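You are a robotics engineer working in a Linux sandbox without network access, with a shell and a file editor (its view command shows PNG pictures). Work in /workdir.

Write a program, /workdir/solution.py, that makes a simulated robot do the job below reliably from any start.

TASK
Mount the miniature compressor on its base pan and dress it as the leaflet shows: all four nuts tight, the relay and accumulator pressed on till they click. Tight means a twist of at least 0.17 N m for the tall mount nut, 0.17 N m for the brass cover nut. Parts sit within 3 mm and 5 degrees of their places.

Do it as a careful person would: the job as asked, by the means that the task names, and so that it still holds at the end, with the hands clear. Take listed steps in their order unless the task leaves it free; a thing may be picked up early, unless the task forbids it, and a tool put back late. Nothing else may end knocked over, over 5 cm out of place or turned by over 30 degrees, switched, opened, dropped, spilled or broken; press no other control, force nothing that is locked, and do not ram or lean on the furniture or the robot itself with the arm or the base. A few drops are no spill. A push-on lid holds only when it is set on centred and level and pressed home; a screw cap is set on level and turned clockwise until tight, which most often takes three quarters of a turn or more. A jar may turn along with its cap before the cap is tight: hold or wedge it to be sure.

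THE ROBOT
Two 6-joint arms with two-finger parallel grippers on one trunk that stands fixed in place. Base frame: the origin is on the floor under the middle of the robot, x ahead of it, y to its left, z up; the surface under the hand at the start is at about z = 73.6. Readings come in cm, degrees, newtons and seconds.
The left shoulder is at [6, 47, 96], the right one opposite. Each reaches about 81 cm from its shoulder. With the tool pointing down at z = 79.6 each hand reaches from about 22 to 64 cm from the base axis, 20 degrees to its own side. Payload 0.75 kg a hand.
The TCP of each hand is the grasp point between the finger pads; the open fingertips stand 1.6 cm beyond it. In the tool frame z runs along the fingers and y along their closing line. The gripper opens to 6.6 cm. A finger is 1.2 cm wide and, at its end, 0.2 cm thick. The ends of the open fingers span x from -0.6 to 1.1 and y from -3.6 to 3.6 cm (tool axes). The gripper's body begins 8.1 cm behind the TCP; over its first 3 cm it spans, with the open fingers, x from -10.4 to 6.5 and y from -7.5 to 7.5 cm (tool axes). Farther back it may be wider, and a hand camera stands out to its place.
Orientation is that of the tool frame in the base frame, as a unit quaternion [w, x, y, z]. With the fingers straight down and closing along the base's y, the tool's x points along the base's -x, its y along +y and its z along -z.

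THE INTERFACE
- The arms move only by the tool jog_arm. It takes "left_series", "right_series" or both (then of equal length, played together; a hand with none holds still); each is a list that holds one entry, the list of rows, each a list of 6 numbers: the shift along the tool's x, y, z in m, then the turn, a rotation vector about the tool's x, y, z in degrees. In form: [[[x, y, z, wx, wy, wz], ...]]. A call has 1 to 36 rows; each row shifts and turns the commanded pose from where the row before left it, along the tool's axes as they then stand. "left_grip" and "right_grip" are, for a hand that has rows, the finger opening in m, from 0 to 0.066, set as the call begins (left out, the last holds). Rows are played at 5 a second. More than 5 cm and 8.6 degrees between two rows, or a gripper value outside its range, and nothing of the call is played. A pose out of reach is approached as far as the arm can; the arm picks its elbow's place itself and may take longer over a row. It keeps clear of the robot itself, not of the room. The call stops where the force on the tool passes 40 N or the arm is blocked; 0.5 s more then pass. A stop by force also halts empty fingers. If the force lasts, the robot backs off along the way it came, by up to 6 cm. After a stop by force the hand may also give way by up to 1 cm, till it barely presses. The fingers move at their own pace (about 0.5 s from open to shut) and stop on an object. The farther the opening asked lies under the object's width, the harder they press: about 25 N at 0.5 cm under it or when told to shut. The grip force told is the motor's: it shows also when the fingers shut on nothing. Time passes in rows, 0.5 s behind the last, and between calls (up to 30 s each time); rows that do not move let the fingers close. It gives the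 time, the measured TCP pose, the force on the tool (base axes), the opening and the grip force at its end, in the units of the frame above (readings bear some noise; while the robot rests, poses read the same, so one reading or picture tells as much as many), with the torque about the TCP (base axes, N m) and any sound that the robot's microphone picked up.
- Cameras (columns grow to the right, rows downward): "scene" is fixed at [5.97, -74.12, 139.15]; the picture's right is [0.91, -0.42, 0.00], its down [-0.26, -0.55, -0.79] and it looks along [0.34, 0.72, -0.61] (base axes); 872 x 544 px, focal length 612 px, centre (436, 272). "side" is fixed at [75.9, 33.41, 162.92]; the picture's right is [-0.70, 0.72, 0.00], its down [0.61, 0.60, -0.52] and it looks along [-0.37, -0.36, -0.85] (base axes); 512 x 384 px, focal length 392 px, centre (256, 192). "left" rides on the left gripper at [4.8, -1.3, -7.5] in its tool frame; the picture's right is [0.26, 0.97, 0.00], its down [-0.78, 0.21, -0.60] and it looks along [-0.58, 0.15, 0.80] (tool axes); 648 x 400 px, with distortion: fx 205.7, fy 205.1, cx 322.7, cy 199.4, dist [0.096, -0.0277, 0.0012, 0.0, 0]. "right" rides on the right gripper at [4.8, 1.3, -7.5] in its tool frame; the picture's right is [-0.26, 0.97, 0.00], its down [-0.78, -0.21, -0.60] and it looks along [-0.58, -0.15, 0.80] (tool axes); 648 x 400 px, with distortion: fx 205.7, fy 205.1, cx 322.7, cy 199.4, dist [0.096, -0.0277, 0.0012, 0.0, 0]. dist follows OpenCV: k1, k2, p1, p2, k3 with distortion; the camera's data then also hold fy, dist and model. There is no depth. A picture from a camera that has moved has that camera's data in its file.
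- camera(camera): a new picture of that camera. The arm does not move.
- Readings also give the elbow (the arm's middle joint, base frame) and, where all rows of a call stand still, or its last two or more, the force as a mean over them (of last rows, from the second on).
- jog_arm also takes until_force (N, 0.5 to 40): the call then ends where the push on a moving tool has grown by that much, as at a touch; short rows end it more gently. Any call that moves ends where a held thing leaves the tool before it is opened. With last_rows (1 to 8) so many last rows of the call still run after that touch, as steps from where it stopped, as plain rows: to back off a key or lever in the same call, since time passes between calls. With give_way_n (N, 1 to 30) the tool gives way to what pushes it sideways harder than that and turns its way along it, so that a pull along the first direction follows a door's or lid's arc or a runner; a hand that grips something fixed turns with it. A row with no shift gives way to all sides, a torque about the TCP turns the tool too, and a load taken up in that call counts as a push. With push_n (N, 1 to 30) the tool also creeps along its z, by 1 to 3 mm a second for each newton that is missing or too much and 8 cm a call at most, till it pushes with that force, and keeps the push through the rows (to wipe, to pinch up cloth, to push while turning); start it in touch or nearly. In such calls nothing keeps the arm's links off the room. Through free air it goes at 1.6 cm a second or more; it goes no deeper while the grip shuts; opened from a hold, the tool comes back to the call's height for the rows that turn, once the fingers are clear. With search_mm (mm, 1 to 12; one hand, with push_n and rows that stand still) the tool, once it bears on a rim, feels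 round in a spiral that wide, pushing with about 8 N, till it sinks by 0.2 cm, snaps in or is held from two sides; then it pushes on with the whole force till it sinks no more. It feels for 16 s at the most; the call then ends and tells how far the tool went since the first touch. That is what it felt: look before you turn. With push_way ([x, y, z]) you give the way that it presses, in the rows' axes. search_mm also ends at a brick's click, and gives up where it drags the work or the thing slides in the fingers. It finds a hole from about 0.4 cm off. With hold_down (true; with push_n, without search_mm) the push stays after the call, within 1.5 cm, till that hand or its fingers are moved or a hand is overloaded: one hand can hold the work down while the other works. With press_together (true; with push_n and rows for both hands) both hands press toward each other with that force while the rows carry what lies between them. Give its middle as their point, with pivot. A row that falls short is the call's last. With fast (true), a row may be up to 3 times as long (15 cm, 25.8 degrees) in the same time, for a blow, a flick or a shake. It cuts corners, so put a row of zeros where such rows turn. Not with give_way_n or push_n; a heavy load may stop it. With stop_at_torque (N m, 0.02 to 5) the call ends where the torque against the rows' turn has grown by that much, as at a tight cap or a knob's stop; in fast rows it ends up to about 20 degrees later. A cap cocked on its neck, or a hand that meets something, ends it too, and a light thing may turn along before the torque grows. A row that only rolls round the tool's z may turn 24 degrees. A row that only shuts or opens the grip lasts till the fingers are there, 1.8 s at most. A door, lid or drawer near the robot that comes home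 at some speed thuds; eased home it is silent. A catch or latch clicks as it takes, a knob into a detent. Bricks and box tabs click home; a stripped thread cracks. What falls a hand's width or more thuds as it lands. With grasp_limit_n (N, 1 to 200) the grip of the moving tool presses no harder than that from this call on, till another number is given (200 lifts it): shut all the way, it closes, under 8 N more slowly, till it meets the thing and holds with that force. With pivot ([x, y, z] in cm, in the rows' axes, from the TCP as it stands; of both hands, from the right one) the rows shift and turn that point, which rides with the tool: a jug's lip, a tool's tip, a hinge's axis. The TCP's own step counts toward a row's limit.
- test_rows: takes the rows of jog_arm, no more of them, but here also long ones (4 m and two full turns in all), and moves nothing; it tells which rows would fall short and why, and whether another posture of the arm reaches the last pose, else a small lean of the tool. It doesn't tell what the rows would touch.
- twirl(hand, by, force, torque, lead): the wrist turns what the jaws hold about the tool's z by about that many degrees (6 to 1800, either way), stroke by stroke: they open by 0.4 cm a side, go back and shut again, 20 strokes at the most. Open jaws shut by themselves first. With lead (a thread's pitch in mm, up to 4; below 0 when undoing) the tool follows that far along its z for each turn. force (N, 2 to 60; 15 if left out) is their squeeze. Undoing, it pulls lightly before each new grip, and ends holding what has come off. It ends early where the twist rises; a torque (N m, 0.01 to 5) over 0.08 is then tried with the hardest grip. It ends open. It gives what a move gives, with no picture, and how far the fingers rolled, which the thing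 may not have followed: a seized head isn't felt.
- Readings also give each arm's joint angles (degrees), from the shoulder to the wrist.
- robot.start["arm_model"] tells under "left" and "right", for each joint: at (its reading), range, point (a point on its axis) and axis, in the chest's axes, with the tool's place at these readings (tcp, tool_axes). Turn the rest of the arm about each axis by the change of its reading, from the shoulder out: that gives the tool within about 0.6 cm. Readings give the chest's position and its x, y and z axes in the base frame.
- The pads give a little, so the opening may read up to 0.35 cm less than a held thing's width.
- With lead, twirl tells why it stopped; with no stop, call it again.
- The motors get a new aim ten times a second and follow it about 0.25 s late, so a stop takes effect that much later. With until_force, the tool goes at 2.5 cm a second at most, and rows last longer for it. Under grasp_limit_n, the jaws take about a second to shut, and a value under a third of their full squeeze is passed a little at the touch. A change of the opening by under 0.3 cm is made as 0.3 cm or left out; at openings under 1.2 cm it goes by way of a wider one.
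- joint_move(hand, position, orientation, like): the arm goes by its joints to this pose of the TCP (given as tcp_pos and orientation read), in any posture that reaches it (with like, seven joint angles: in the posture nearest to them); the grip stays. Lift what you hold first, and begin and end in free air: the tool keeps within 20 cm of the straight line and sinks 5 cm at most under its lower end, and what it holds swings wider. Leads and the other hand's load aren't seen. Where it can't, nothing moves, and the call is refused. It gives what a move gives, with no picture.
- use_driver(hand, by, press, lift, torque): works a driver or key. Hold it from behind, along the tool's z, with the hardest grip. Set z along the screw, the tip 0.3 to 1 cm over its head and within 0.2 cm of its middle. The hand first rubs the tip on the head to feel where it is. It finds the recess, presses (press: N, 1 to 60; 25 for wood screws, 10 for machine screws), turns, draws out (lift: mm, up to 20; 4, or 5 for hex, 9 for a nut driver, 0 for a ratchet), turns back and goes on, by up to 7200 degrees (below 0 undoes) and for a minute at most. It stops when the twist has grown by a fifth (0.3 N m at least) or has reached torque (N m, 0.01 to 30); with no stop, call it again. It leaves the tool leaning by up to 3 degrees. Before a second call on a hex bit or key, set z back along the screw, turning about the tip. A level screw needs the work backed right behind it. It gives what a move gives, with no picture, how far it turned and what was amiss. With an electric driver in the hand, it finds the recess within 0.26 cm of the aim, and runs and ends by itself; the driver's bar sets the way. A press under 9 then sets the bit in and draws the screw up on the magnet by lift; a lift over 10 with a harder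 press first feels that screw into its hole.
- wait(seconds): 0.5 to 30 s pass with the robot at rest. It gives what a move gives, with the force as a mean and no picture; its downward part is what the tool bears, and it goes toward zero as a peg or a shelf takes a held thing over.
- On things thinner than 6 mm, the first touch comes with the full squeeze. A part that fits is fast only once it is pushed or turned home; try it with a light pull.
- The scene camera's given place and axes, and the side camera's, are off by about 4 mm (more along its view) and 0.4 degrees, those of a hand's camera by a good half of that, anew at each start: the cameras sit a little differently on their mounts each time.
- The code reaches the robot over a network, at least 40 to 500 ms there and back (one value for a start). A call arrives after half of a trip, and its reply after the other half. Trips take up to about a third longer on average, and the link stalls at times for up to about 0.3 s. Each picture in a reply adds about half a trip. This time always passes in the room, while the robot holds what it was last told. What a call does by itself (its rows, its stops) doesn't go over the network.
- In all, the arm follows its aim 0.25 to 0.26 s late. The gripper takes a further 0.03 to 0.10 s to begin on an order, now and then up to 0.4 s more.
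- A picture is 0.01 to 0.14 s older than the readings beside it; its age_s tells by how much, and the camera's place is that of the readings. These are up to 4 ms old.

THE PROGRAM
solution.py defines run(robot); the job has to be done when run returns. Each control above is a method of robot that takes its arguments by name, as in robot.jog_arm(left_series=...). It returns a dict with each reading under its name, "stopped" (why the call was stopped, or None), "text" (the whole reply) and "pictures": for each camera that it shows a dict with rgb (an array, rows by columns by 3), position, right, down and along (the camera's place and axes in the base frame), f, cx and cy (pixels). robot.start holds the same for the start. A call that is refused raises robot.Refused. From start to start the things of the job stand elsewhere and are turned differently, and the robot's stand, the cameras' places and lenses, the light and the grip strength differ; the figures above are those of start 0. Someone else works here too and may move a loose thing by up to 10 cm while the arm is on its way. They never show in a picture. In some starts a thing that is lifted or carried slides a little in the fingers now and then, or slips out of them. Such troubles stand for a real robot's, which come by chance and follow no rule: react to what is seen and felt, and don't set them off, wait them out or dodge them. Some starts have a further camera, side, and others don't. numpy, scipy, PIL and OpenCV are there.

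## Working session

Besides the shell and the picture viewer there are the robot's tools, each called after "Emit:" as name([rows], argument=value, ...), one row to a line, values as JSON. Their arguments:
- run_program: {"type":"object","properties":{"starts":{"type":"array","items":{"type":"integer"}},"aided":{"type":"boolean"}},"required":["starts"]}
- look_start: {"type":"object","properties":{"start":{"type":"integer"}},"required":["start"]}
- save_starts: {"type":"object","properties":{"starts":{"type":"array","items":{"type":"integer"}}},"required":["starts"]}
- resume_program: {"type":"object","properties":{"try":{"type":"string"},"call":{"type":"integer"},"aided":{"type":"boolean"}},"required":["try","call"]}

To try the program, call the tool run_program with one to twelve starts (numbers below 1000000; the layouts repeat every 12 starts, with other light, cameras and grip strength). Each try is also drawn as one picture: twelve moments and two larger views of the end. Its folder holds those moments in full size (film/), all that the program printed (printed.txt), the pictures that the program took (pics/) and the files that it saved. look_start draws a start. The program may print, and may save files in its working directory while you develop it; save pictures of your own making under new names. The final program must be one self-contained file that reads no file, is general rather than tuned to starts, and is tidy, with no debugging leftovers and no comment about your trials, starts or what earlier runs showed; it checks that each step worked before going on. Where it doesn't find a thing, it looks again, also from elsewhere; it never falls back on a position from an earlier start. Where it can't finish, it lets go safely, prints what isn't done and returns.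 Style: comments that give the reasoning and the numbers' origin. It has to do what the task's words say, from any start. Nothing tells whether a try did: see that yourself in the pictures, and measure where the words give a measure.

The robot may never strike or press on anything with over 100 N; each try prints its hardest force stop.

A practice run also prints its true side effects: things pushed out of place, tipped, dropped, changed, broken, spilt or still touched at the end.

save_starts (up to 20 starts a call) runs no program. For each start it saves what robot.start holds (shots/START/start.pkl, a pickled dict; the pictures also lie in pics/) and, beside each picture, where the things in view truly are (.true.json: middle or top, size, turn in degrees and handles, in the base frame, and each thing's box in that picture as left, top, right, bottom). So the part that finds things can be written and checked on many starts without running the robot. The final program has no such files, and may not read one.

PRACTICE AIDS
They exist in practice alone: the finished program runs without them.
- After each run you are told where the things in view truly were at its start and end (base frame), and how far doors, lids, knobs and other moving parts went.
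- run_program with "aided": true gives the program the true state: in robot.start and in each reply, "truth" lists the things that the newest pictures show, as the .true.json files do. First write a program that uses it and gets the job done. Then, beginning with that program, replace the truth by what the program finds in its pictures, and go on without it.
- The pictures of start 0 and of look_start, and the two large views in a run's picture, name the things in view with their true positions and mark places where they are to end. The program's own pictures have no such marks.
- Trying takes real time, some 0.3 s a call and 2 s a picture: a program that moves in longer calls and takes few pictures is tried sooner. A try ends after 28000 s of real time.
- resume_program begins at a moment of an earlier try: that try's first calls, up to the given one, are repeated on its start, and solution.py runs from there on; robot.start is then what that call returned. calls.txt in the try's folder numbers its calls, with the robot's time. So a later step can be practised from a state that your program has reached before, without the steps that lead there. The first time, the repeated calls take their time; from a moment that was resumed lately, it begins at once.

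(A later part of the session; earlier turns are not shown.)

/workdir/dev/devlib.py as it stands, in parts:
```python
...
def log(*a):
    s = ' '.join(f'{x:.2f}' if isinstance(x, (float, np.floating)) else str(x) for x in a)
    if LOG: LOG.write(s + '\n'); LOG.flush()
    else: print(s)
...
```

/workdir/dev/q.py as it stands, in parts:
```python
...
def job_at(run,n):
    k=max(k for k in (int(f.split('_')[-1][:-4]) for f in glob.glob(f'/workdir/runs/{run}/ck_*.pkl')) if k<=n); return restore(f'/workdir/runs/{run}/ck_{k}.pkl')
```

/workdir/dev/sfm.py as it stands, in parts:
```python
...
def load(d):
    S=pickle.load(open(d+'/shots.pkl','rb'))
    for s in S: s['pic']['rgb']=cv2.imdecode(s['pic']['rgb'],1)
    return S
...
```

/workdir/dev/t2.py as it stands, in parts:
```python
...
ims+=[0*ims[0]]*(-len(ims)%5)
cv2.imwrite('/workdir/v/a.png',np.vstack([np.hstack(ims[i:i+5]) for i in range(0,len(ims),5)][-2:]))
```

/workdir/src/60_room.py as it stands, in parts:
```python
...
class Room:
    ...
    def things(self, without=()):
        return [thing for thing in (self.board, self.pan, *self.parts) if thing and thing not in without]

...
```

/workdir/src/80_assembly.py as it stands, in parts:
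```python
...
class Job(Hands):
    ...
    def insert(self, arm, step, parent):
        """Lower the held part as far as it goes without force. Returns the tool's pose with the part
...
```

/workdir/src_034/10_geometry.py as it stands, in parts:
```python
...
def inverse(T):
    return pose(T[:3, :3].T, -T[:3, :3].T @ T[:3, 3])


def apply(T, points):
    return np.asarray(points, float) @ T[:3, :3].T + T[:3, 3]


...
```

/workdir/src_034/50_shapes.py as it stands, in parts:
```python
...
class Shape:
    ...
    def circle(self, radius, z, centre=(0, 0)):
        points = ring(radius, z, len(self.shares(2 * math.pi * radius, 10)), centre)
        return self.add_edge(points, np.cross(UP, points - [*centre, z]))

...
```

```bash
cd /workdir && cat src/65_finding.py; grep -n "^found\|^board\|^pan" runs/034_start47/log.txt | head -12 | cut -c1-100
```

```text
# ---------------------------------------------------------------------------------------------
# Finding the kit in calibrated views.
# ---------------------------------------------------------------------------------------------

def plane_grid(T, half_x, half_y, step):
    """Points in the xy plane of T, as an array with x along its rows and y along its columns."""
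    x, y = np.meshgrid(np.arange(-half_x, half_x + step / 2, step), np.arange(-half_y, half_y + step / 2, step))
    return apply(T, np.dstack([x, y, 0 * x]))


def seen_colours(view, points):
    """The colours that a view has at a grid of points; NaN where it does not show them."""
    uv = view.project(points).astype(np.float32)
    shown = cv2.remap(view.free_mask(), uv, None, cv2.INTER_NEAREST)
    return np.where(shown[..., None], view.colours(uv), np.float32("nan"))


def middle_layer(layers):
    """The median over the layers that are not NaN."""
    layers = np.sort(layers, axis=0)
    return np.take_along_axis(layers, (~np.isnan(layers)).sum(0, keepdims=True) // 2, axis=0)[0]


def find_rectangles(views, T, half_area, half, yaws):
    """Poses, in the xy plane of T, of the six rectangles that stand out most in the same way on all
    their sides. The median of all views laid on that plane is a picture from straight above."""
    step = 0.4
    points = plane_grid(T, *half_area, step)
    picture = np.log(middle_layer([seen_colours(view, points) for view in views]) + 10)
    picture -= 0.7 * picture.mean(2, keepdims=True)    # shadows change brightness more than hue
    size, sides = picture.shape[1::-1], np.round(np.divide(half, step)).astype(int)
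    found = []
    for yaw in yaws:
        turn = cv2.getRotationMatrix2D((size[0] / 2, size[1] / 2), yaw, 1)
        turned = cv2.warpAffine(picture, turn, size, borderValue=[math.nan] * 3)
        steps = []
        for axis, along in ((1, 0), (0, 1)):
            slope = cv2.GaussianBlur(np.nan_to_num(np.gradient(turned, axis=axis)), (0, 0), 1)
            slope /= np.linalg.norm(slope, axis=2, keepdims=True) + 0.03
            slope = ndimage.uniform_filter1d(slope, 2 * sides[axis], axis=along, mode="constant")
            steps += [side * np.roll(slope, side * sides[along], axis) for side in (-1, 1)]
        agreeing = (np.array(steps) * unit(sum(steps))).sum(3)
        score = agreeing.mean(0) + agreeing.min(0)
        for row, column in np.argwhere((score == ndimage.maximum_filter(score, 15)) & (score > 0.6 * score.max())):
            middle = cv2.invertAffineTransform(turn) @ [column, row, 1] * step - half_area
            found.append((score[row, column], T @ pose(rot_z(yaw), [*middle, 0])))
    best = []
    for _, T in sorted(found, key=lambda option: -option[0]):
        if len(best) < 6 and all(norm((T - other)[:3, 3]) > 2.5 or angle(T[:3, 0], other[:3, 0]) > 7 for other in best):
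            best.append(T)
    return best


def best_thing(fits, name):
    fit = max(fits, key=lambda fit: fit.support)
    log(name, fit.T[:3, 3], heading(fit.T[:3, 0]), fit.support)
    if fit.support < BELIEVED:
        raise Trouble("the %s was not found" % name)
    return Thing(fit.shape, fit.T)


def find_board(views, spots):
    """The kit board. Most spots at table height lie on the kit, about 1.3 cm above the board."""
    heights = spots[(spots[:, 2] > 55) & (spots[:, 2] < 90), 2]
    height = heights[(np.abs(heights - heights[:, None]) < 1.5).sum(0).argmax()] - 1.3
    sights, spread = [Sight(view, None, None, []) for view in views], [1, 1, 1, 0.3, 0.3, 2]
    rectangles = find_rectangles(views, pose(None, [52, 0, height]), (44, 66), BOARD_HALF, np.arange(-36, 37, 1.5))
    return best_thing((Fit(BOARD, shifted(T, rise * UP), sights).search((1.2, 1.2, 0), 0.3).refine(spread, 0.5).refine(spread, 0.25)
                       for T in rectangles for rise in (-1.2, -0.3, 0.6)), "kit board")


def find_pan(room, views):
    """The base pan, by the nearly square patch of bright floor that its coil leaves free."""
    sights = [Sight(view, None, None, []) for view in views]
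    rectangles = find_rectangles(views, room.board.T @ pose(None, PAN_RIM * UP), (28, 40), (9.2, 10), range(-90, 90, 3))
    return best_thing((Fit(PAN, T @ pose(rot_z(yaw)) @ pose(None, [0, 1.5, -PAN_RIM]), sights).search((1.2, 1.2, 0), 0.3)
                       .refine(SLIDING, 0.4).refine(SLIDING, 0.2) for T in rectangles for yaw in (0, 90, 180, 270)), "base pan")


def find_blobs(room, views):
    """(place, tint) of whatever differs from its surroundings on all sides, on and round the
    board, the clearest first. A tint is brightness, redness and blueness against the board's."""
    step, layers = 0.3, []
    points = plane_grid(room.board.T, *(BOARD_HALF + 15), step)[:, 30:]    # the table ends 5 cm before the board
    bare = np.abs(room.ground(points) - points[..., 2]) < 0.1
    points[..., 2] = ndimage.gaussian_filter(room.ground(points), 3) + 1.1
    for view in views:
        layer = np.log(seen_colours(view, points) + 8)
        sample = layer[bare & ~np.isnan(layer[..., 0])]
        if len(sample) > 1500:
            layers.append(layer - np.percentile(sample, 60, axis=0).astype(np.float32))
    red, green, blue = cv2.split(cv2.GaussianBlur(np.nan_to_num(middle_layer(layers)), (0, 0), 0.7))
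    tints = np.dstack([(red + green + blue) / 3, red - green, blue - green])
    middles = cv2.medianBlur(tints, 5)
    found = []
    for radii in (range(3, 8), range(6, 14)):
        contrast = np.min([np.max([np.linalg.norm((np.roll(tints, np.round(r * way[:2]).astype(int), (0, 1)) - middles)
                                                  * np.float32([1, 2.5, 2.5]), axis=2) for r in radii], axis=0)
                           for way in ring(1, 0, 12)], axis=0)
        contrast = cv2.GaussianBlur(contrast, (0, 0), radii[0] / 2)
        peaks = np.argwhere((contrast == ndimage.maximum_filter(contrast, 7)) & (contrast > 0.04))
        found += [(contrast[i, j], points[i, j], middles[i, j]) for i, j in peaks]
    blobs = []
    for _, place, tint in sorted(found, key=lambda blob: -blob[0]):
        if all(norm(place - other) > 1.2 for other, _ in blobs):
            blobs.append((place, tint))
    return blobs


# For each kind: how many the kit has, its usual tint, and how far the tint strays with the light.
KIT = {COMPRESSOR: (1, (-1.3, 0.03, 0.04), (1.1, 0.35, 0.2)),
       BUSH: (3, (-0.7, 0.71, -0.09), (0.6, 0.3, 0.2)),
       RELAY: (1, (-0.5, -0.35, 0.57), (0.6, 0.3, 0.25)),
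       BRASS_NUT: (1, (-0.35, 0.08, -0.5), (0.8, 0.2, 0.4)),
       ACCUMULATOR: (1, (-1.2, -0.05, 0.11), (0.8, 0.12, 0.12)),
       MOUNT: (3, (-1.3, -0.04, 0.11), (0.8, 0.12, 0.12)),
       TALL_NUT: (3, (-0.4, -0.05, 0.03), (0.8, 0.1, 0.16)),
       COVER: (1, (-0.6, -0.05, 0.09), (0.9, 0.1, 0.14)),
       PROTECTOR: (1, (-0.1, -0.01, 0.0), (0.6, 0.08, 0.12))}
# These are alike in size and tint, so that from afar one may be taken for another.
PALE_KINDS = (TALL_NUT, BRASS_NUT, PROTECTOR)


def rests(room, kind, place, reach, yaw_step):
    """The ways in which a part may rest near a place: on an end, on its side, or tipped over the
    board's edge."""
    board, poses, flips = room.board.T, [], (0,) if kind.rubber else (0, 180)
    around = room.ground(place + ring(reach + 0.3, 0))
    for level in [around.mean()] if np.ptp(around) < 0.4 else [around.min(), around.max()]:
        under = pose(board[:3, :3], [*place[:2], level])
        poses += [under @ pose(rot_x(flip), -kind.foot) for flip in flips]
        poses += [under @ pose(rot_z(yaw) @ rot_y(90), kind.radius * UP) for yaw in range(0, 360, yaw_step)]
    own = apply(inverse(board), place)
    for axis in np.flatnonzero(np.abs(np.abs(own[:2]) - BOARD_HALF - kind.radius / 2) < kind.radius / 2 + reach):
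        tilt = math.asin(BOARD_THICKNESS / (1.45 * kind.radius))
        R = board[:3, :3] @ rot(np.cross(UP, np.eye(3)[axis]) * math.copysign(math.degrees(tilt), own[axis]))
        rise = kind.radius * math.sin(tilt) - kind.foot[2] * math.cos(tilt) - BOARD_THICKNESS - own[2]
        poses += [pose(R @ rot_x(flip), place + rise * UP) for flip in flips]
    return poses


def fit_part(room, kind, place, reach, sights):
    """The best fit of a part, however it rests, within reach of a place."""
    def refined(fits):
        fits = sorted(fits, key=lambda fit: -fit.gain)[:4]
        return max((fit.refine(LOOSE, 0.2) for fit in fits), key=lambda fit: fit.gain)

    best = refined(Fit(kind.shape, T, sights).search((reach, reach, 0), max(0.18, reach / 6))
                   for T in rests(room, kind, place, reach, 24))
    if not kind.rubber:
        best = refined(Fit(kind.shape, best.T @ pose(rot_x(flip)), sights).search((0.1, 0.1, 0.6), 0.1, best.T[:3, :3])
                       for flip in (0, 180))
    return best.refine(LOOSE, 0.15)


def tell_ends_apart(fit):
    """The protector's ends hardly differ in outline, but its metal base is 15 % bluer than its body.
    Standing, it is upright unless that shows at its top."""
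    def blueness(z):
        points, colours = apply(fit.T, ring(PROTECTOR.radius, z, 24)), []
        for sight in fit.sights:
            facing = (unit(points - points.mean(0)) * unit(sight.view.eye - points)).sum(1) > 0.4
            colours += list(sight.view.colours(sight.view.project(points)[None])[0, facing & sight.shows(points)])
        return np.median([math.log((blue + 8) / (red + 8)) for red, _, blue in colours]) if len(colours) > 4 else math.nan

    if fit.T[2, 2] < -0.5:
        fit.T = fit.T @ pose(rot_x(180))
    if blueness(0.8) - blueness(0) > 0.07:
        fit.T = fit.T @ pose(rot_x(180))


def fit_compressor(core):
    """How the compressor is turned: the feet tell it but for thirds of a turn, the socket which."""
    fit = max((Fit(COMPRESSOR.shape, core.T @ pose(rot_z(yaw)), core.sights[:5]).search((0, 0, 0), 0.4)
               for yaw in range(0, 360, 5)), key=lambda fit: fit.gain)
    return max((Fit(COMPRESSOR.shape, fit.T @ pose(rot_z(yaw)), core.sights).refine([0.3, 0.3, 0.3, 2, 2, 4], 0.3)
                for yaw in (0, 120, 240)), key=lambda fit: fit.gain)


def nearest_sights(room, kind, place, views, part=None):
    """The nearest views that would show a part at a place."""
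    sights = room.sights(sorted(views, key=lambda view: norm(view.eye - place))[:13], part, place, 2 * kind.radius + 2)
    return [sight for sight in sights if sight.shows(place + ring(kind.radius, 0.5, 6)).sum() >= 4][:6]


def recognise(room, kind, place, views):
    """The best fit of a kind of part near a blob. A quick search comes first and rules most
    blobs out."""
    sights = nearest_sights(room, kind, place, views)
    reach, shape = 1.3 * kind.radius, CORE if kind is COMPRESSOR else kind.shape
    poses = [T for T in rests(room, kind, place, reach, 72) if T[2, 2] > (0.8 if kind.radius > 2 else -0.5)]
    fit = max((Fit(shape, T, sights[:3]).search((reach, reach, 0), max(0.28, reach / 8)) for T in poses),
              key=lambda fit: fit.gain)
    fit = Fit(shape, fit.T, sights).refine(LOOSE, 0.35)
    if fit.support < 0.22:
        return fit
    return fit_compressor(fit) if kind is COMPRESSOR else fit_part(room, kind, fit.T[:3, 3], 0.7, sights)


def find_parts(room, views, doubted=(), refuted=()):
    """Add to the room the parts of the kit that it lacks. A clear fit is taken at once. Next come the
    doubted parts, which these views merely fail to show where they last were, and last the faint
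    fits at places that a closer look has not yet refuted."""
    blobs = find_blobs(room, views)
    for kind, (count, usual, stray) in KIT.items():
        faint = []

        def lacking():
            return count - sum(part.kind is kind for part in room.parts)

        def add(fit):
            if lacking() and not room.taken(apply(fit.T, kind.middle), 0.4):
                room.parts.append(Thing(kind.shape, fit.T, kind))
                log("found", kind.name, apply(inverse(room.board.T), fit.T[:3, 3]), angle(fit.T[:3, 2], UP), fit.gain, fit.support, len(fit.sights), "tried", len(faint), max([0.0] + [f.support for f in faint if norm(f.T[:3, 3] - fit.T[:3, 3]) > 2]))

        for place, tint in blobs:
            if lacking() and (np.abs(tint - usual) < stray).all() and not room.taken(place, 0.2):
                fit = recognise(room, kind, place, views)
                if fit.support > 0.5 and fit.gain > 20 and len(fit.sights) >= 4:
                    add(fit)
                elif len(fit.sights) >= 2:
                    faint.append(fit)
        room.parts += [part for part in doubted if part.kind is kind and not room.taken(apply(part.T, kind.middle), 0)][:lacking()]
        for fit in sorted(faint, key=lambda fit: -fit.gain):
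            if fit.support > (0.15 if refuted else 0.25) and all(norm(fit.T[:3, 3] - place) > 1.5 for place in refuted):
                add(fit)


def find_clutter(room, spots):
    """Points on what stands round the board: clusters of spots, and the whole sheet of the
    leaflet, taken as the plane that holds the most spots behind the board."""
    own = apply(inverse(room.board.T), spots)
    own = own[(own[:, 2] > 0.5) & (np.abs(own) < [70, 80, 45]).all(1) & (np.abs(own[:, :2]) > BOARD_HALF + [5, 8]).any(1)
              & (own[:, 0] > -BOARD_HALF[0])]
    points = [own[spatial.cKDTree(own).query(own, 3)[0][:, 2] < 3]]
    behind, sheet = own[(own[:, 0] > BOARD_HALF[0]) & (np.abs(own[:, 1]) < BOARD_HALF[1])], []
    for a, b, c in np.random.default_rng(0).choice(behind, (200, 3)) if len(behind) else []:
        normal = unit(np.cross(b - a, c - a))
        near = behind[np.abs((behind - a) @ normal) < 0.5]
        if abs(normal[0]) > 0.5 and len(near) > len(sheet):
            sheet = near
    if len(sheet) >= 12:
        normal = np.linalg.svd(sheet - sheet.mean(0), full_matrices=False)[2][2]
        level = unit(np.cross(UP, normal))
        frame = pose(np.column_stack([level, np.cross(normal, level), normal]), sheet.mean(0))
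        low, high = np.percentile(apply(inverse(frame), sheet), [1, 99], axis=0)
        # The print ends up to 4 cm short of the sheet's edges.
        points.append(plane_grid(frame @ pose(None, (low + high) / 2), *((high - low)[:2] / 2 + 4), 1.5).reshape(-1, 3))
        log("leaflet", len(sheet), len(behind), len(points[0]), normal, points[1].min(0), points[1].max(0))
    return apply(room.board.T, np.vstack(points))


37:found compressor [  3.11 -30.83   0.01] 0.35 99.37 0.47 6 tried 75 0.22
38:found red bush [11.83 26.96  0.85] 2.58 49.34 0.55 6 tried 0 0.00
39:found red bush [-0.94 22.95  0.85] 1.80 69.83 0.69 6 tried 0 0.00
40:found red bush [ 5.13 31.35  0.88] 1.80 60.19 0.59 6 tried 0 0.00
41:found relay [ 2.84 27.55  1.15] 0.72 51.10 0.58 6 tried 0 0.00
42:found brass nut [-11.87 -11.88   0.84] 4.58 51.89 0.62 6 tried 0 0.00
43:found accumulator [-13.62 -19.01   1.62] 89.36 67.16 0.49 6 tried 34 0.55
44:found rubber mount [ 6.78 36.88  0.62] 28.68 55.79 0.58 6 tried 0 0.00
45:found rubber mount [14.05 37.24  0.5 ] 23.19 53.37 0.62 6 tried 0 0.00
46:found rubber mount [-9.74 18.14  0.93] 0.30 89.99 0.73 6 tried 0 0.00
47:found tall nut [10.28 19.76  1.39] 1.37 37.53 0.46 6 tried 53 0.71
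48:found tall nut [-14.58  -2.46   0.83] 171.65 13.21 0.33 6 tried 53 0.71
```

```bash
cd /workdir && cat >> dev/q.py <<'E'
def planview(J,name='/workdir/v/a.png',truth=None):
    R=J.room; im=np.full((560,900,3),255,np.uint8); Bi=inverse(R.board.T); P=lambda p:(lambda p:(int(470-p[1]*9),int(220-p[0]*9)))(apply(Bi,p))
    for th in R.things():
        for p in apply(th.T,th.shape.skin): cv2.circle(im,P(p),1,(0,0,0) if not th.kind else (0,0,200),-1)
        if th.kind: cv2.putText(im,th.kind.name[:3],P(th.at),0,0.5,(200,0,0))
    for p in [*R.clutter,*R.lane]: cv2.circle(im,P(p),1,(0,160,0),-1)
    for t in truth or []: cv2.drawMarker(im,P(np.array(t['centre'])),(255,0,255),1,8)
    for a in J.arms:
        for r in (57,68): cv2.circle(im,P(a.chain.shoulder),int(r*9),(255,150,0))
    cv2.imwrite(name,im)
E
cat > /tmp/a.py <<'E'
import sys; sys.path.insert(0,'/workdir/dev')
from q import *
import pickle
run='034_start47'
D=pickle.load(open(f'runs/{run}/close/018.pkl','rb'))
J=job_at(run,320); planview(J,truth=D['truth'])
print(J.room.board.at, J.room.pan.at)
for t in D['truth']: print(t['name'][:20],t['centre'],t['tilt'],end='; ')
E
python3 /tmp/a.py
```

```text
[60.35  0.33 75.75] [57.41 -4.46 75.72]
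miniature compressor [70.0, -28.0, 81.5] 0; black rubber mount [46.0, 15.1, 76.5] 0; red rubber bush [53.4, 21.9, 76.4] 0; black rubber mount [57.5, 37.3, 76.2] 28; red rubber bush [57.3, 31.5, 76.4] 0; black rubber mount [64.5, 39.4, 76.1] 22; red rubber bush [64.8, 28.9, 76.4] 0; overload protector [46.3, -5.9, 76.6] 0; round terminal cover [46.8, 21.4, 77.1] 0; tall mount nut [38.6, 15.0, 76.0] 90; tall mount nut [69.2, 35.8, 76.0] 90; tall mount nut [65.1, 21.5, 76.9] 0; suction accumulator [51.1, -21.8, 77.2] 90; blue start relay [55.9, 27.3, 76.7] 0; brass cover nut [44.9, 10.1, 76.4] 0; base pan [56.9, -4.9, 78.5] 0; 
```

View /workdir/v/a.png

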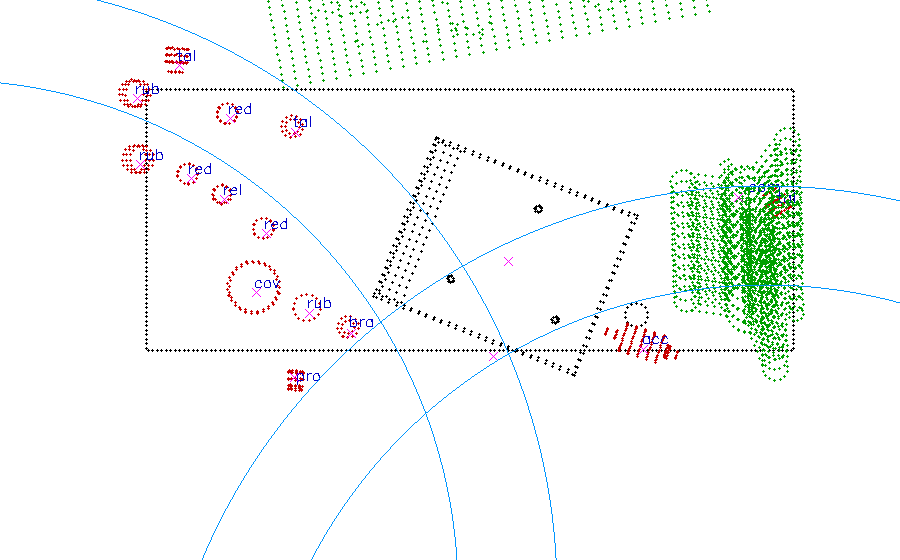

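```bash
cd /workdir && for x in "034_start37 1316 1321" "034_start38 713 718" "034_start41 507 512" "034_start46 68 73" "034_start36 217 225"; do echo "== $x"; ./lg $x | cut -c1-200; done; grep -c "stopped on its way" runs/03[23]*/log.txt | grep -v ":0"
```

```text
== 034_start37 1316 1321
# 1316 j l 4 {'grasp_limit_n': 200, 'left_grip': 0.0} 2602.30 [45.03, -6.83, 78.12] F [-3.1, 4.5, 1.5] w 1.54 33.30 
# 1317 j l 7 2604.30 [45.01, -6.79, 79.8] F [1.4, -1.9, -3.2] w 1.54 33.20 
 refit protector [-0.04 0. 0.05] [-0.19 -2.14 0.1 ] 0.60 47 snap127
 hold False [45.43 -7.1 78.03] 0.93 TRUE [45.3, -6.8, 78.5] y117 t0
# 1319 j l 29 2611.00 [55.99, 31.74, 80.78] F [1.1, 0.2, 0.0] w 0.00 22.60 stopped in row 28 (left hand): the held thing left the tool; the commanded pose is now the measured one | stopped in row 28 (
# 1320 joint_move l 0 2611.80 [55.98, 31.78, 80.76] F [-1.2, 0.1, -0.4] w 0.00 22.70 
# 1321 j l 10 2614.30 [56.11, 31.84, 84.78] F [0.8, 0.2, -2.8] w 0.00 23.20 
TROUBLE the left hand was stopped on its way 
== 034_start38 713 718
# 713 j l 4 {'grasp_limit_n': 200, 'left_grip': 0.0} 1504.70 [52.41, 12.1, 77.54] F [-5.1, 3.9, -0.1] w 2.37 33.00 
# 714 j l 6 1506.50 [52.27, 12.15, 79.26] F [1.1, -0.1, -4.5] w 2.37 33.20 
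 refit tall nut [-0.1 0.01 0.03] [-0.01 1.83 0. ] 0.51 64 snap80
 hold False [52.36 12.23 77.64] 0.60 TRUE [52.2, 12.1, 77.5] y-56 t0
# 716 j l 7 1508.90 [41.92, 7.27, 79.55] F [-2.8, 4.4, 1.0] w 0.00 24.60 stopped in row 5 (left hand): the held thing left the tool; the commanded pose is now the measured one | stopped in row 5 (left
# 717 joint_move l 0 1509.80 [41.91, 7.29, 79.55] F [-3.2, 3.1, 0.2] w 0.00 24.20 
# 718 j l 10 1512.40 [41.86, 7.27, 83.36] F [-0.7, 0.0, -4.3] w 0.00 24.90 
TROUBLE the left hand was stopped on its way 
== 034_start41 507 512
# 508 j r 4 {'right_grip': 0.024} 1214.40 [51.6, -9.19, 88.08] F [5.3, 4.0, 5.0] w 2.44 0.00 
# 509 j r 36 1222.60 [43.98, -10.6, 96.35] F [9.3, 8.2, 0.8] w 2.44 0.00 
# 510 j r 7 1225.40 [44.0, -10.6, 96.35] F [1.9, 2.6, 2.1] w 2.44 0.00 stopped in row 7 (right hand): the arm was blocked; the commanded pose is now the measured one | stopped in row 7 (right hand): t
# 511 joint_move r 0 1226.90 [44.09, -10.45, 97.5] F [2.4, 2.4, 2.4] w 2.44 0.00 
# 512 j r 11 1230.00 [43.19, -10.97, 101.59] F [0.7, 1.0, -2.0] w 2.44 0.00 
TROUBLE the right hand was stopped on its way 
== 034_start46 68 73
# 68 j r 4 {'grasp_limit_n': 200, 'right_grip': 0.0} 206.20 [53.65, -21.29, 81.13] F [-2.7, -1.2, 0.9] w 5.67 30.00 
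# 69 j r 6 208.20 [53.7, -21.2, 83.1] F [2.2, 0.8, -10.5] w 5.67 29.70 
 refit compressor [-0. -0.01 0.04] [-0.16 0.23 0.21] 0.57 199 snap3
 hold False [ 53.07 -21.6 76.44] 0.37 TRUE [53.9, -21.7, 81.8] y173 t0
# 71 j r 13 212.00 [55.56, -33.38, 86.08] F [2.3, 0.0, 1.2] w 0.00 23.60 stopped in row 10 (right hand): the held thing left the tool; the commanded pose is now the measured one | stopped in row 10 (r
# 72 joint_move r 0 213.00 [55.6, -33.33, 86.13] F [1.7, 1.0, -2.2] w 0.00 23.70 
# 73 j r 10 215.80 [56.09, -33.28, 91.54] F [1.5, 0.1, -3.0] w 0.00 24.00 
TROUBLE the right hand was stopped on its way 
== 034_start36 217 225
# 217 j r 1 476.10 [33.86, 11.91, 78.4] F [0.3, 2.1, 1.0] w 4.37 0.00 
# 218 j r 1 476.90 [33.86, 11.65, 78.24] F [-3.8, -7.3, 1.2] w 4.37 0.00 
# 219 j r 1 477.70 [33.93, 11.68, 78.37] F [-3.1, -5.4, 2.1] w 4.37 0.10 
# 220 j r 1 478.50 [33.89, 11.7, 78.37] F [-2.9, -5.3, 2.0] w 4.37 0.10 
# 221 j r 1 479.20 [33.84, 12.07, 78.47] F [1.1, 2.9, 0.5] w 4.37 0.00 
# 222 j r 3 480.40 [33.68, 11.91, 78.24] F [3.6, 7.2, -1.5] w 4.37 0.10 
# 223 j r 1 481.20 [33.68, 11.75, 77.97] F [2.7, 5.8, -1.6] w 4.37 0.00 
# 224 j r 3 482.50 [33.66, 11.66, 77.88] F [3.1, 6.3, -3.1] w 4.37 0.10 
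# 225 j r 8 484.70 [33.29, 10.81, 81.81] F [3.1, 6.1, -2.4] w 4.37 0.10 
TROUBLE the right hand does not get to its grip 
runs/032_start16/log.txt:2
runs/033_start28/log.txt:2
```

```bash
cd /workdir && cat > /tmp/a.py <<'E'
import re,glob,numpy as np,collections
D=collections.defaultdict(list)
for f in sorted(glob.glob('runs/03[234]*/log.txt')):
    prev='';ck=0
    for l in open(f):
        if l.startswith('CHECKPOINT'): ck=int(l.split()[1])
        if re.match('  refit (pan|compressor)',l) and not prev.startswith('  hold'):
            t=l.split(']')[-1].split(); n=int(t[1]); k=l.split()[1]
            if k=='pan': D['stock' if n>1500 else 'pan'+str(min(ck,6)//6)].append(float(t[0]))
            elif ck>=12: D['comp%d'%ck].append(float(t[0]))
        prev=l
for k,v in D.items(): print(k,len(v),np.sort(v)[:8],np.median(v))
E
python3 /tmp/a.py; for d in runs/0{29,30,31,32,33,34}_*; do s=${d##*start}; echo $((s%12)) $s $(grep -m1 "^kit board" $d/log.txt | cut -c10-45); done 2>/dev/null | sort -n -k1 -k2 | awk '{printf "%s%s", $0, (NR%3?"  | ":"\n")}'; ls shots | wc -l; ls shots/0 shots/0/pics
```

```text
pan0 150 [0.42 0.45 0.47 0.47 0.49 0.49 0.5  0.51] 0.62
stock 124 [0.23 0.25 0.28 0.28 0.33 0.35 0.35 0.35] 0.46
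pan1 170 [0.3  0.44 0.47 0.47 0.47 0.48 0.49 0.49] 0.6
comp12 40 [0.5  0.52 0.53 0.55 0.55 0.56 0.56 0.56] 0.575
comp13 28 [0.49 0.53 0.53 0.55 0.55 0.55 0.58 0.58] 0.59
comp14 37 [0.43 0.43 0.43 0.44 0.45 0.45 0.45 0.45] 0.51
comp15 26 [0.47 0.47 0.48 0.48 0.49 0.5  0.5  0.5 ] 0.51
comp16 4 [0.4  0.41 0.42 0.48] 0.415
0 0  | 0 12  | 0 24 [44.46 -4.06 75.43] 2.10 0.52
0 36 [44.42 -4.13 75.62] 2.06 0.48  | 1 13  | 1 25 [56.91 -1.9 73.65] 10.59 0.48
1 37 [56.9 -1.78 75.29] 10.64 0.47  | 2 14  | 2 26 [54.57 -7.97 74.59] 6.98 0.54
2 38 [54.46 -7.95 74.44] 6.98 0.53  | 3 3  | 3 3
3 3  | 3 15  | 3 27 [52.59 -8.3 74.12] 6.80 0.49
3 39 [52.6 -8.32 73.85] 6.78 0.50  | 4 4  | 4 16
4 28 [ 47.26 -14.89 74.57] -13.43 0.49  | 4 40 [ 47.35 -15.05 75.6 ] -13.42 0.50  | 5 17
5 29 [55.13 -1.49 76.17] 10.74 0.50  | 5 41 [55.05 -1.54 74.71] 10.70 0.50  | 6 6
6 18  | 6 30 [ 45.97 -11.09 74.24] -4.48 0.52  | 6 42 [ 46.06 -11.2 74.59] -4.61 0.52
7 7  | 7 19  | 7 31 [ 46.43 -14.64 75.6 ] -14.56 0.53
7 43 [ 46.38 -14.75 74.17] -14.70 0.52  | 8 8  | 8 20
8 32 [46.4 -4.26 74.31] -7.33 0.56  | 8 44 [46.48 -4.33 74.72] -7.34 0.54  | 9 9
9 21  | 9 33 [43.12 2.27 74.74] 8.26 0.54  | 9 45 [43.13 2.23 74. ] 8.17 0.51
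10 10  | 10 22  | 10 34 [45.84 -6.49 75.12] -12.08 0.49
10 46 [51.84 -2.53 74.27] -12.09 0.48  | 11 23  | 11 35 [60.37 0.27 74.19] 14.01 0.45
11 47 [60.35 0.33 75.75] 14.03 0.47  | 20
shots/0:
pics
start.pkl

shots/0/pics:
000_left.json
000_left.png
000_left.true.json
000_right.json
000_right.png
000_right.true.json
000_scene.json
000_scene.png
000_scene.true.json
000_side.json
000_side.png
000_side.true.json
```

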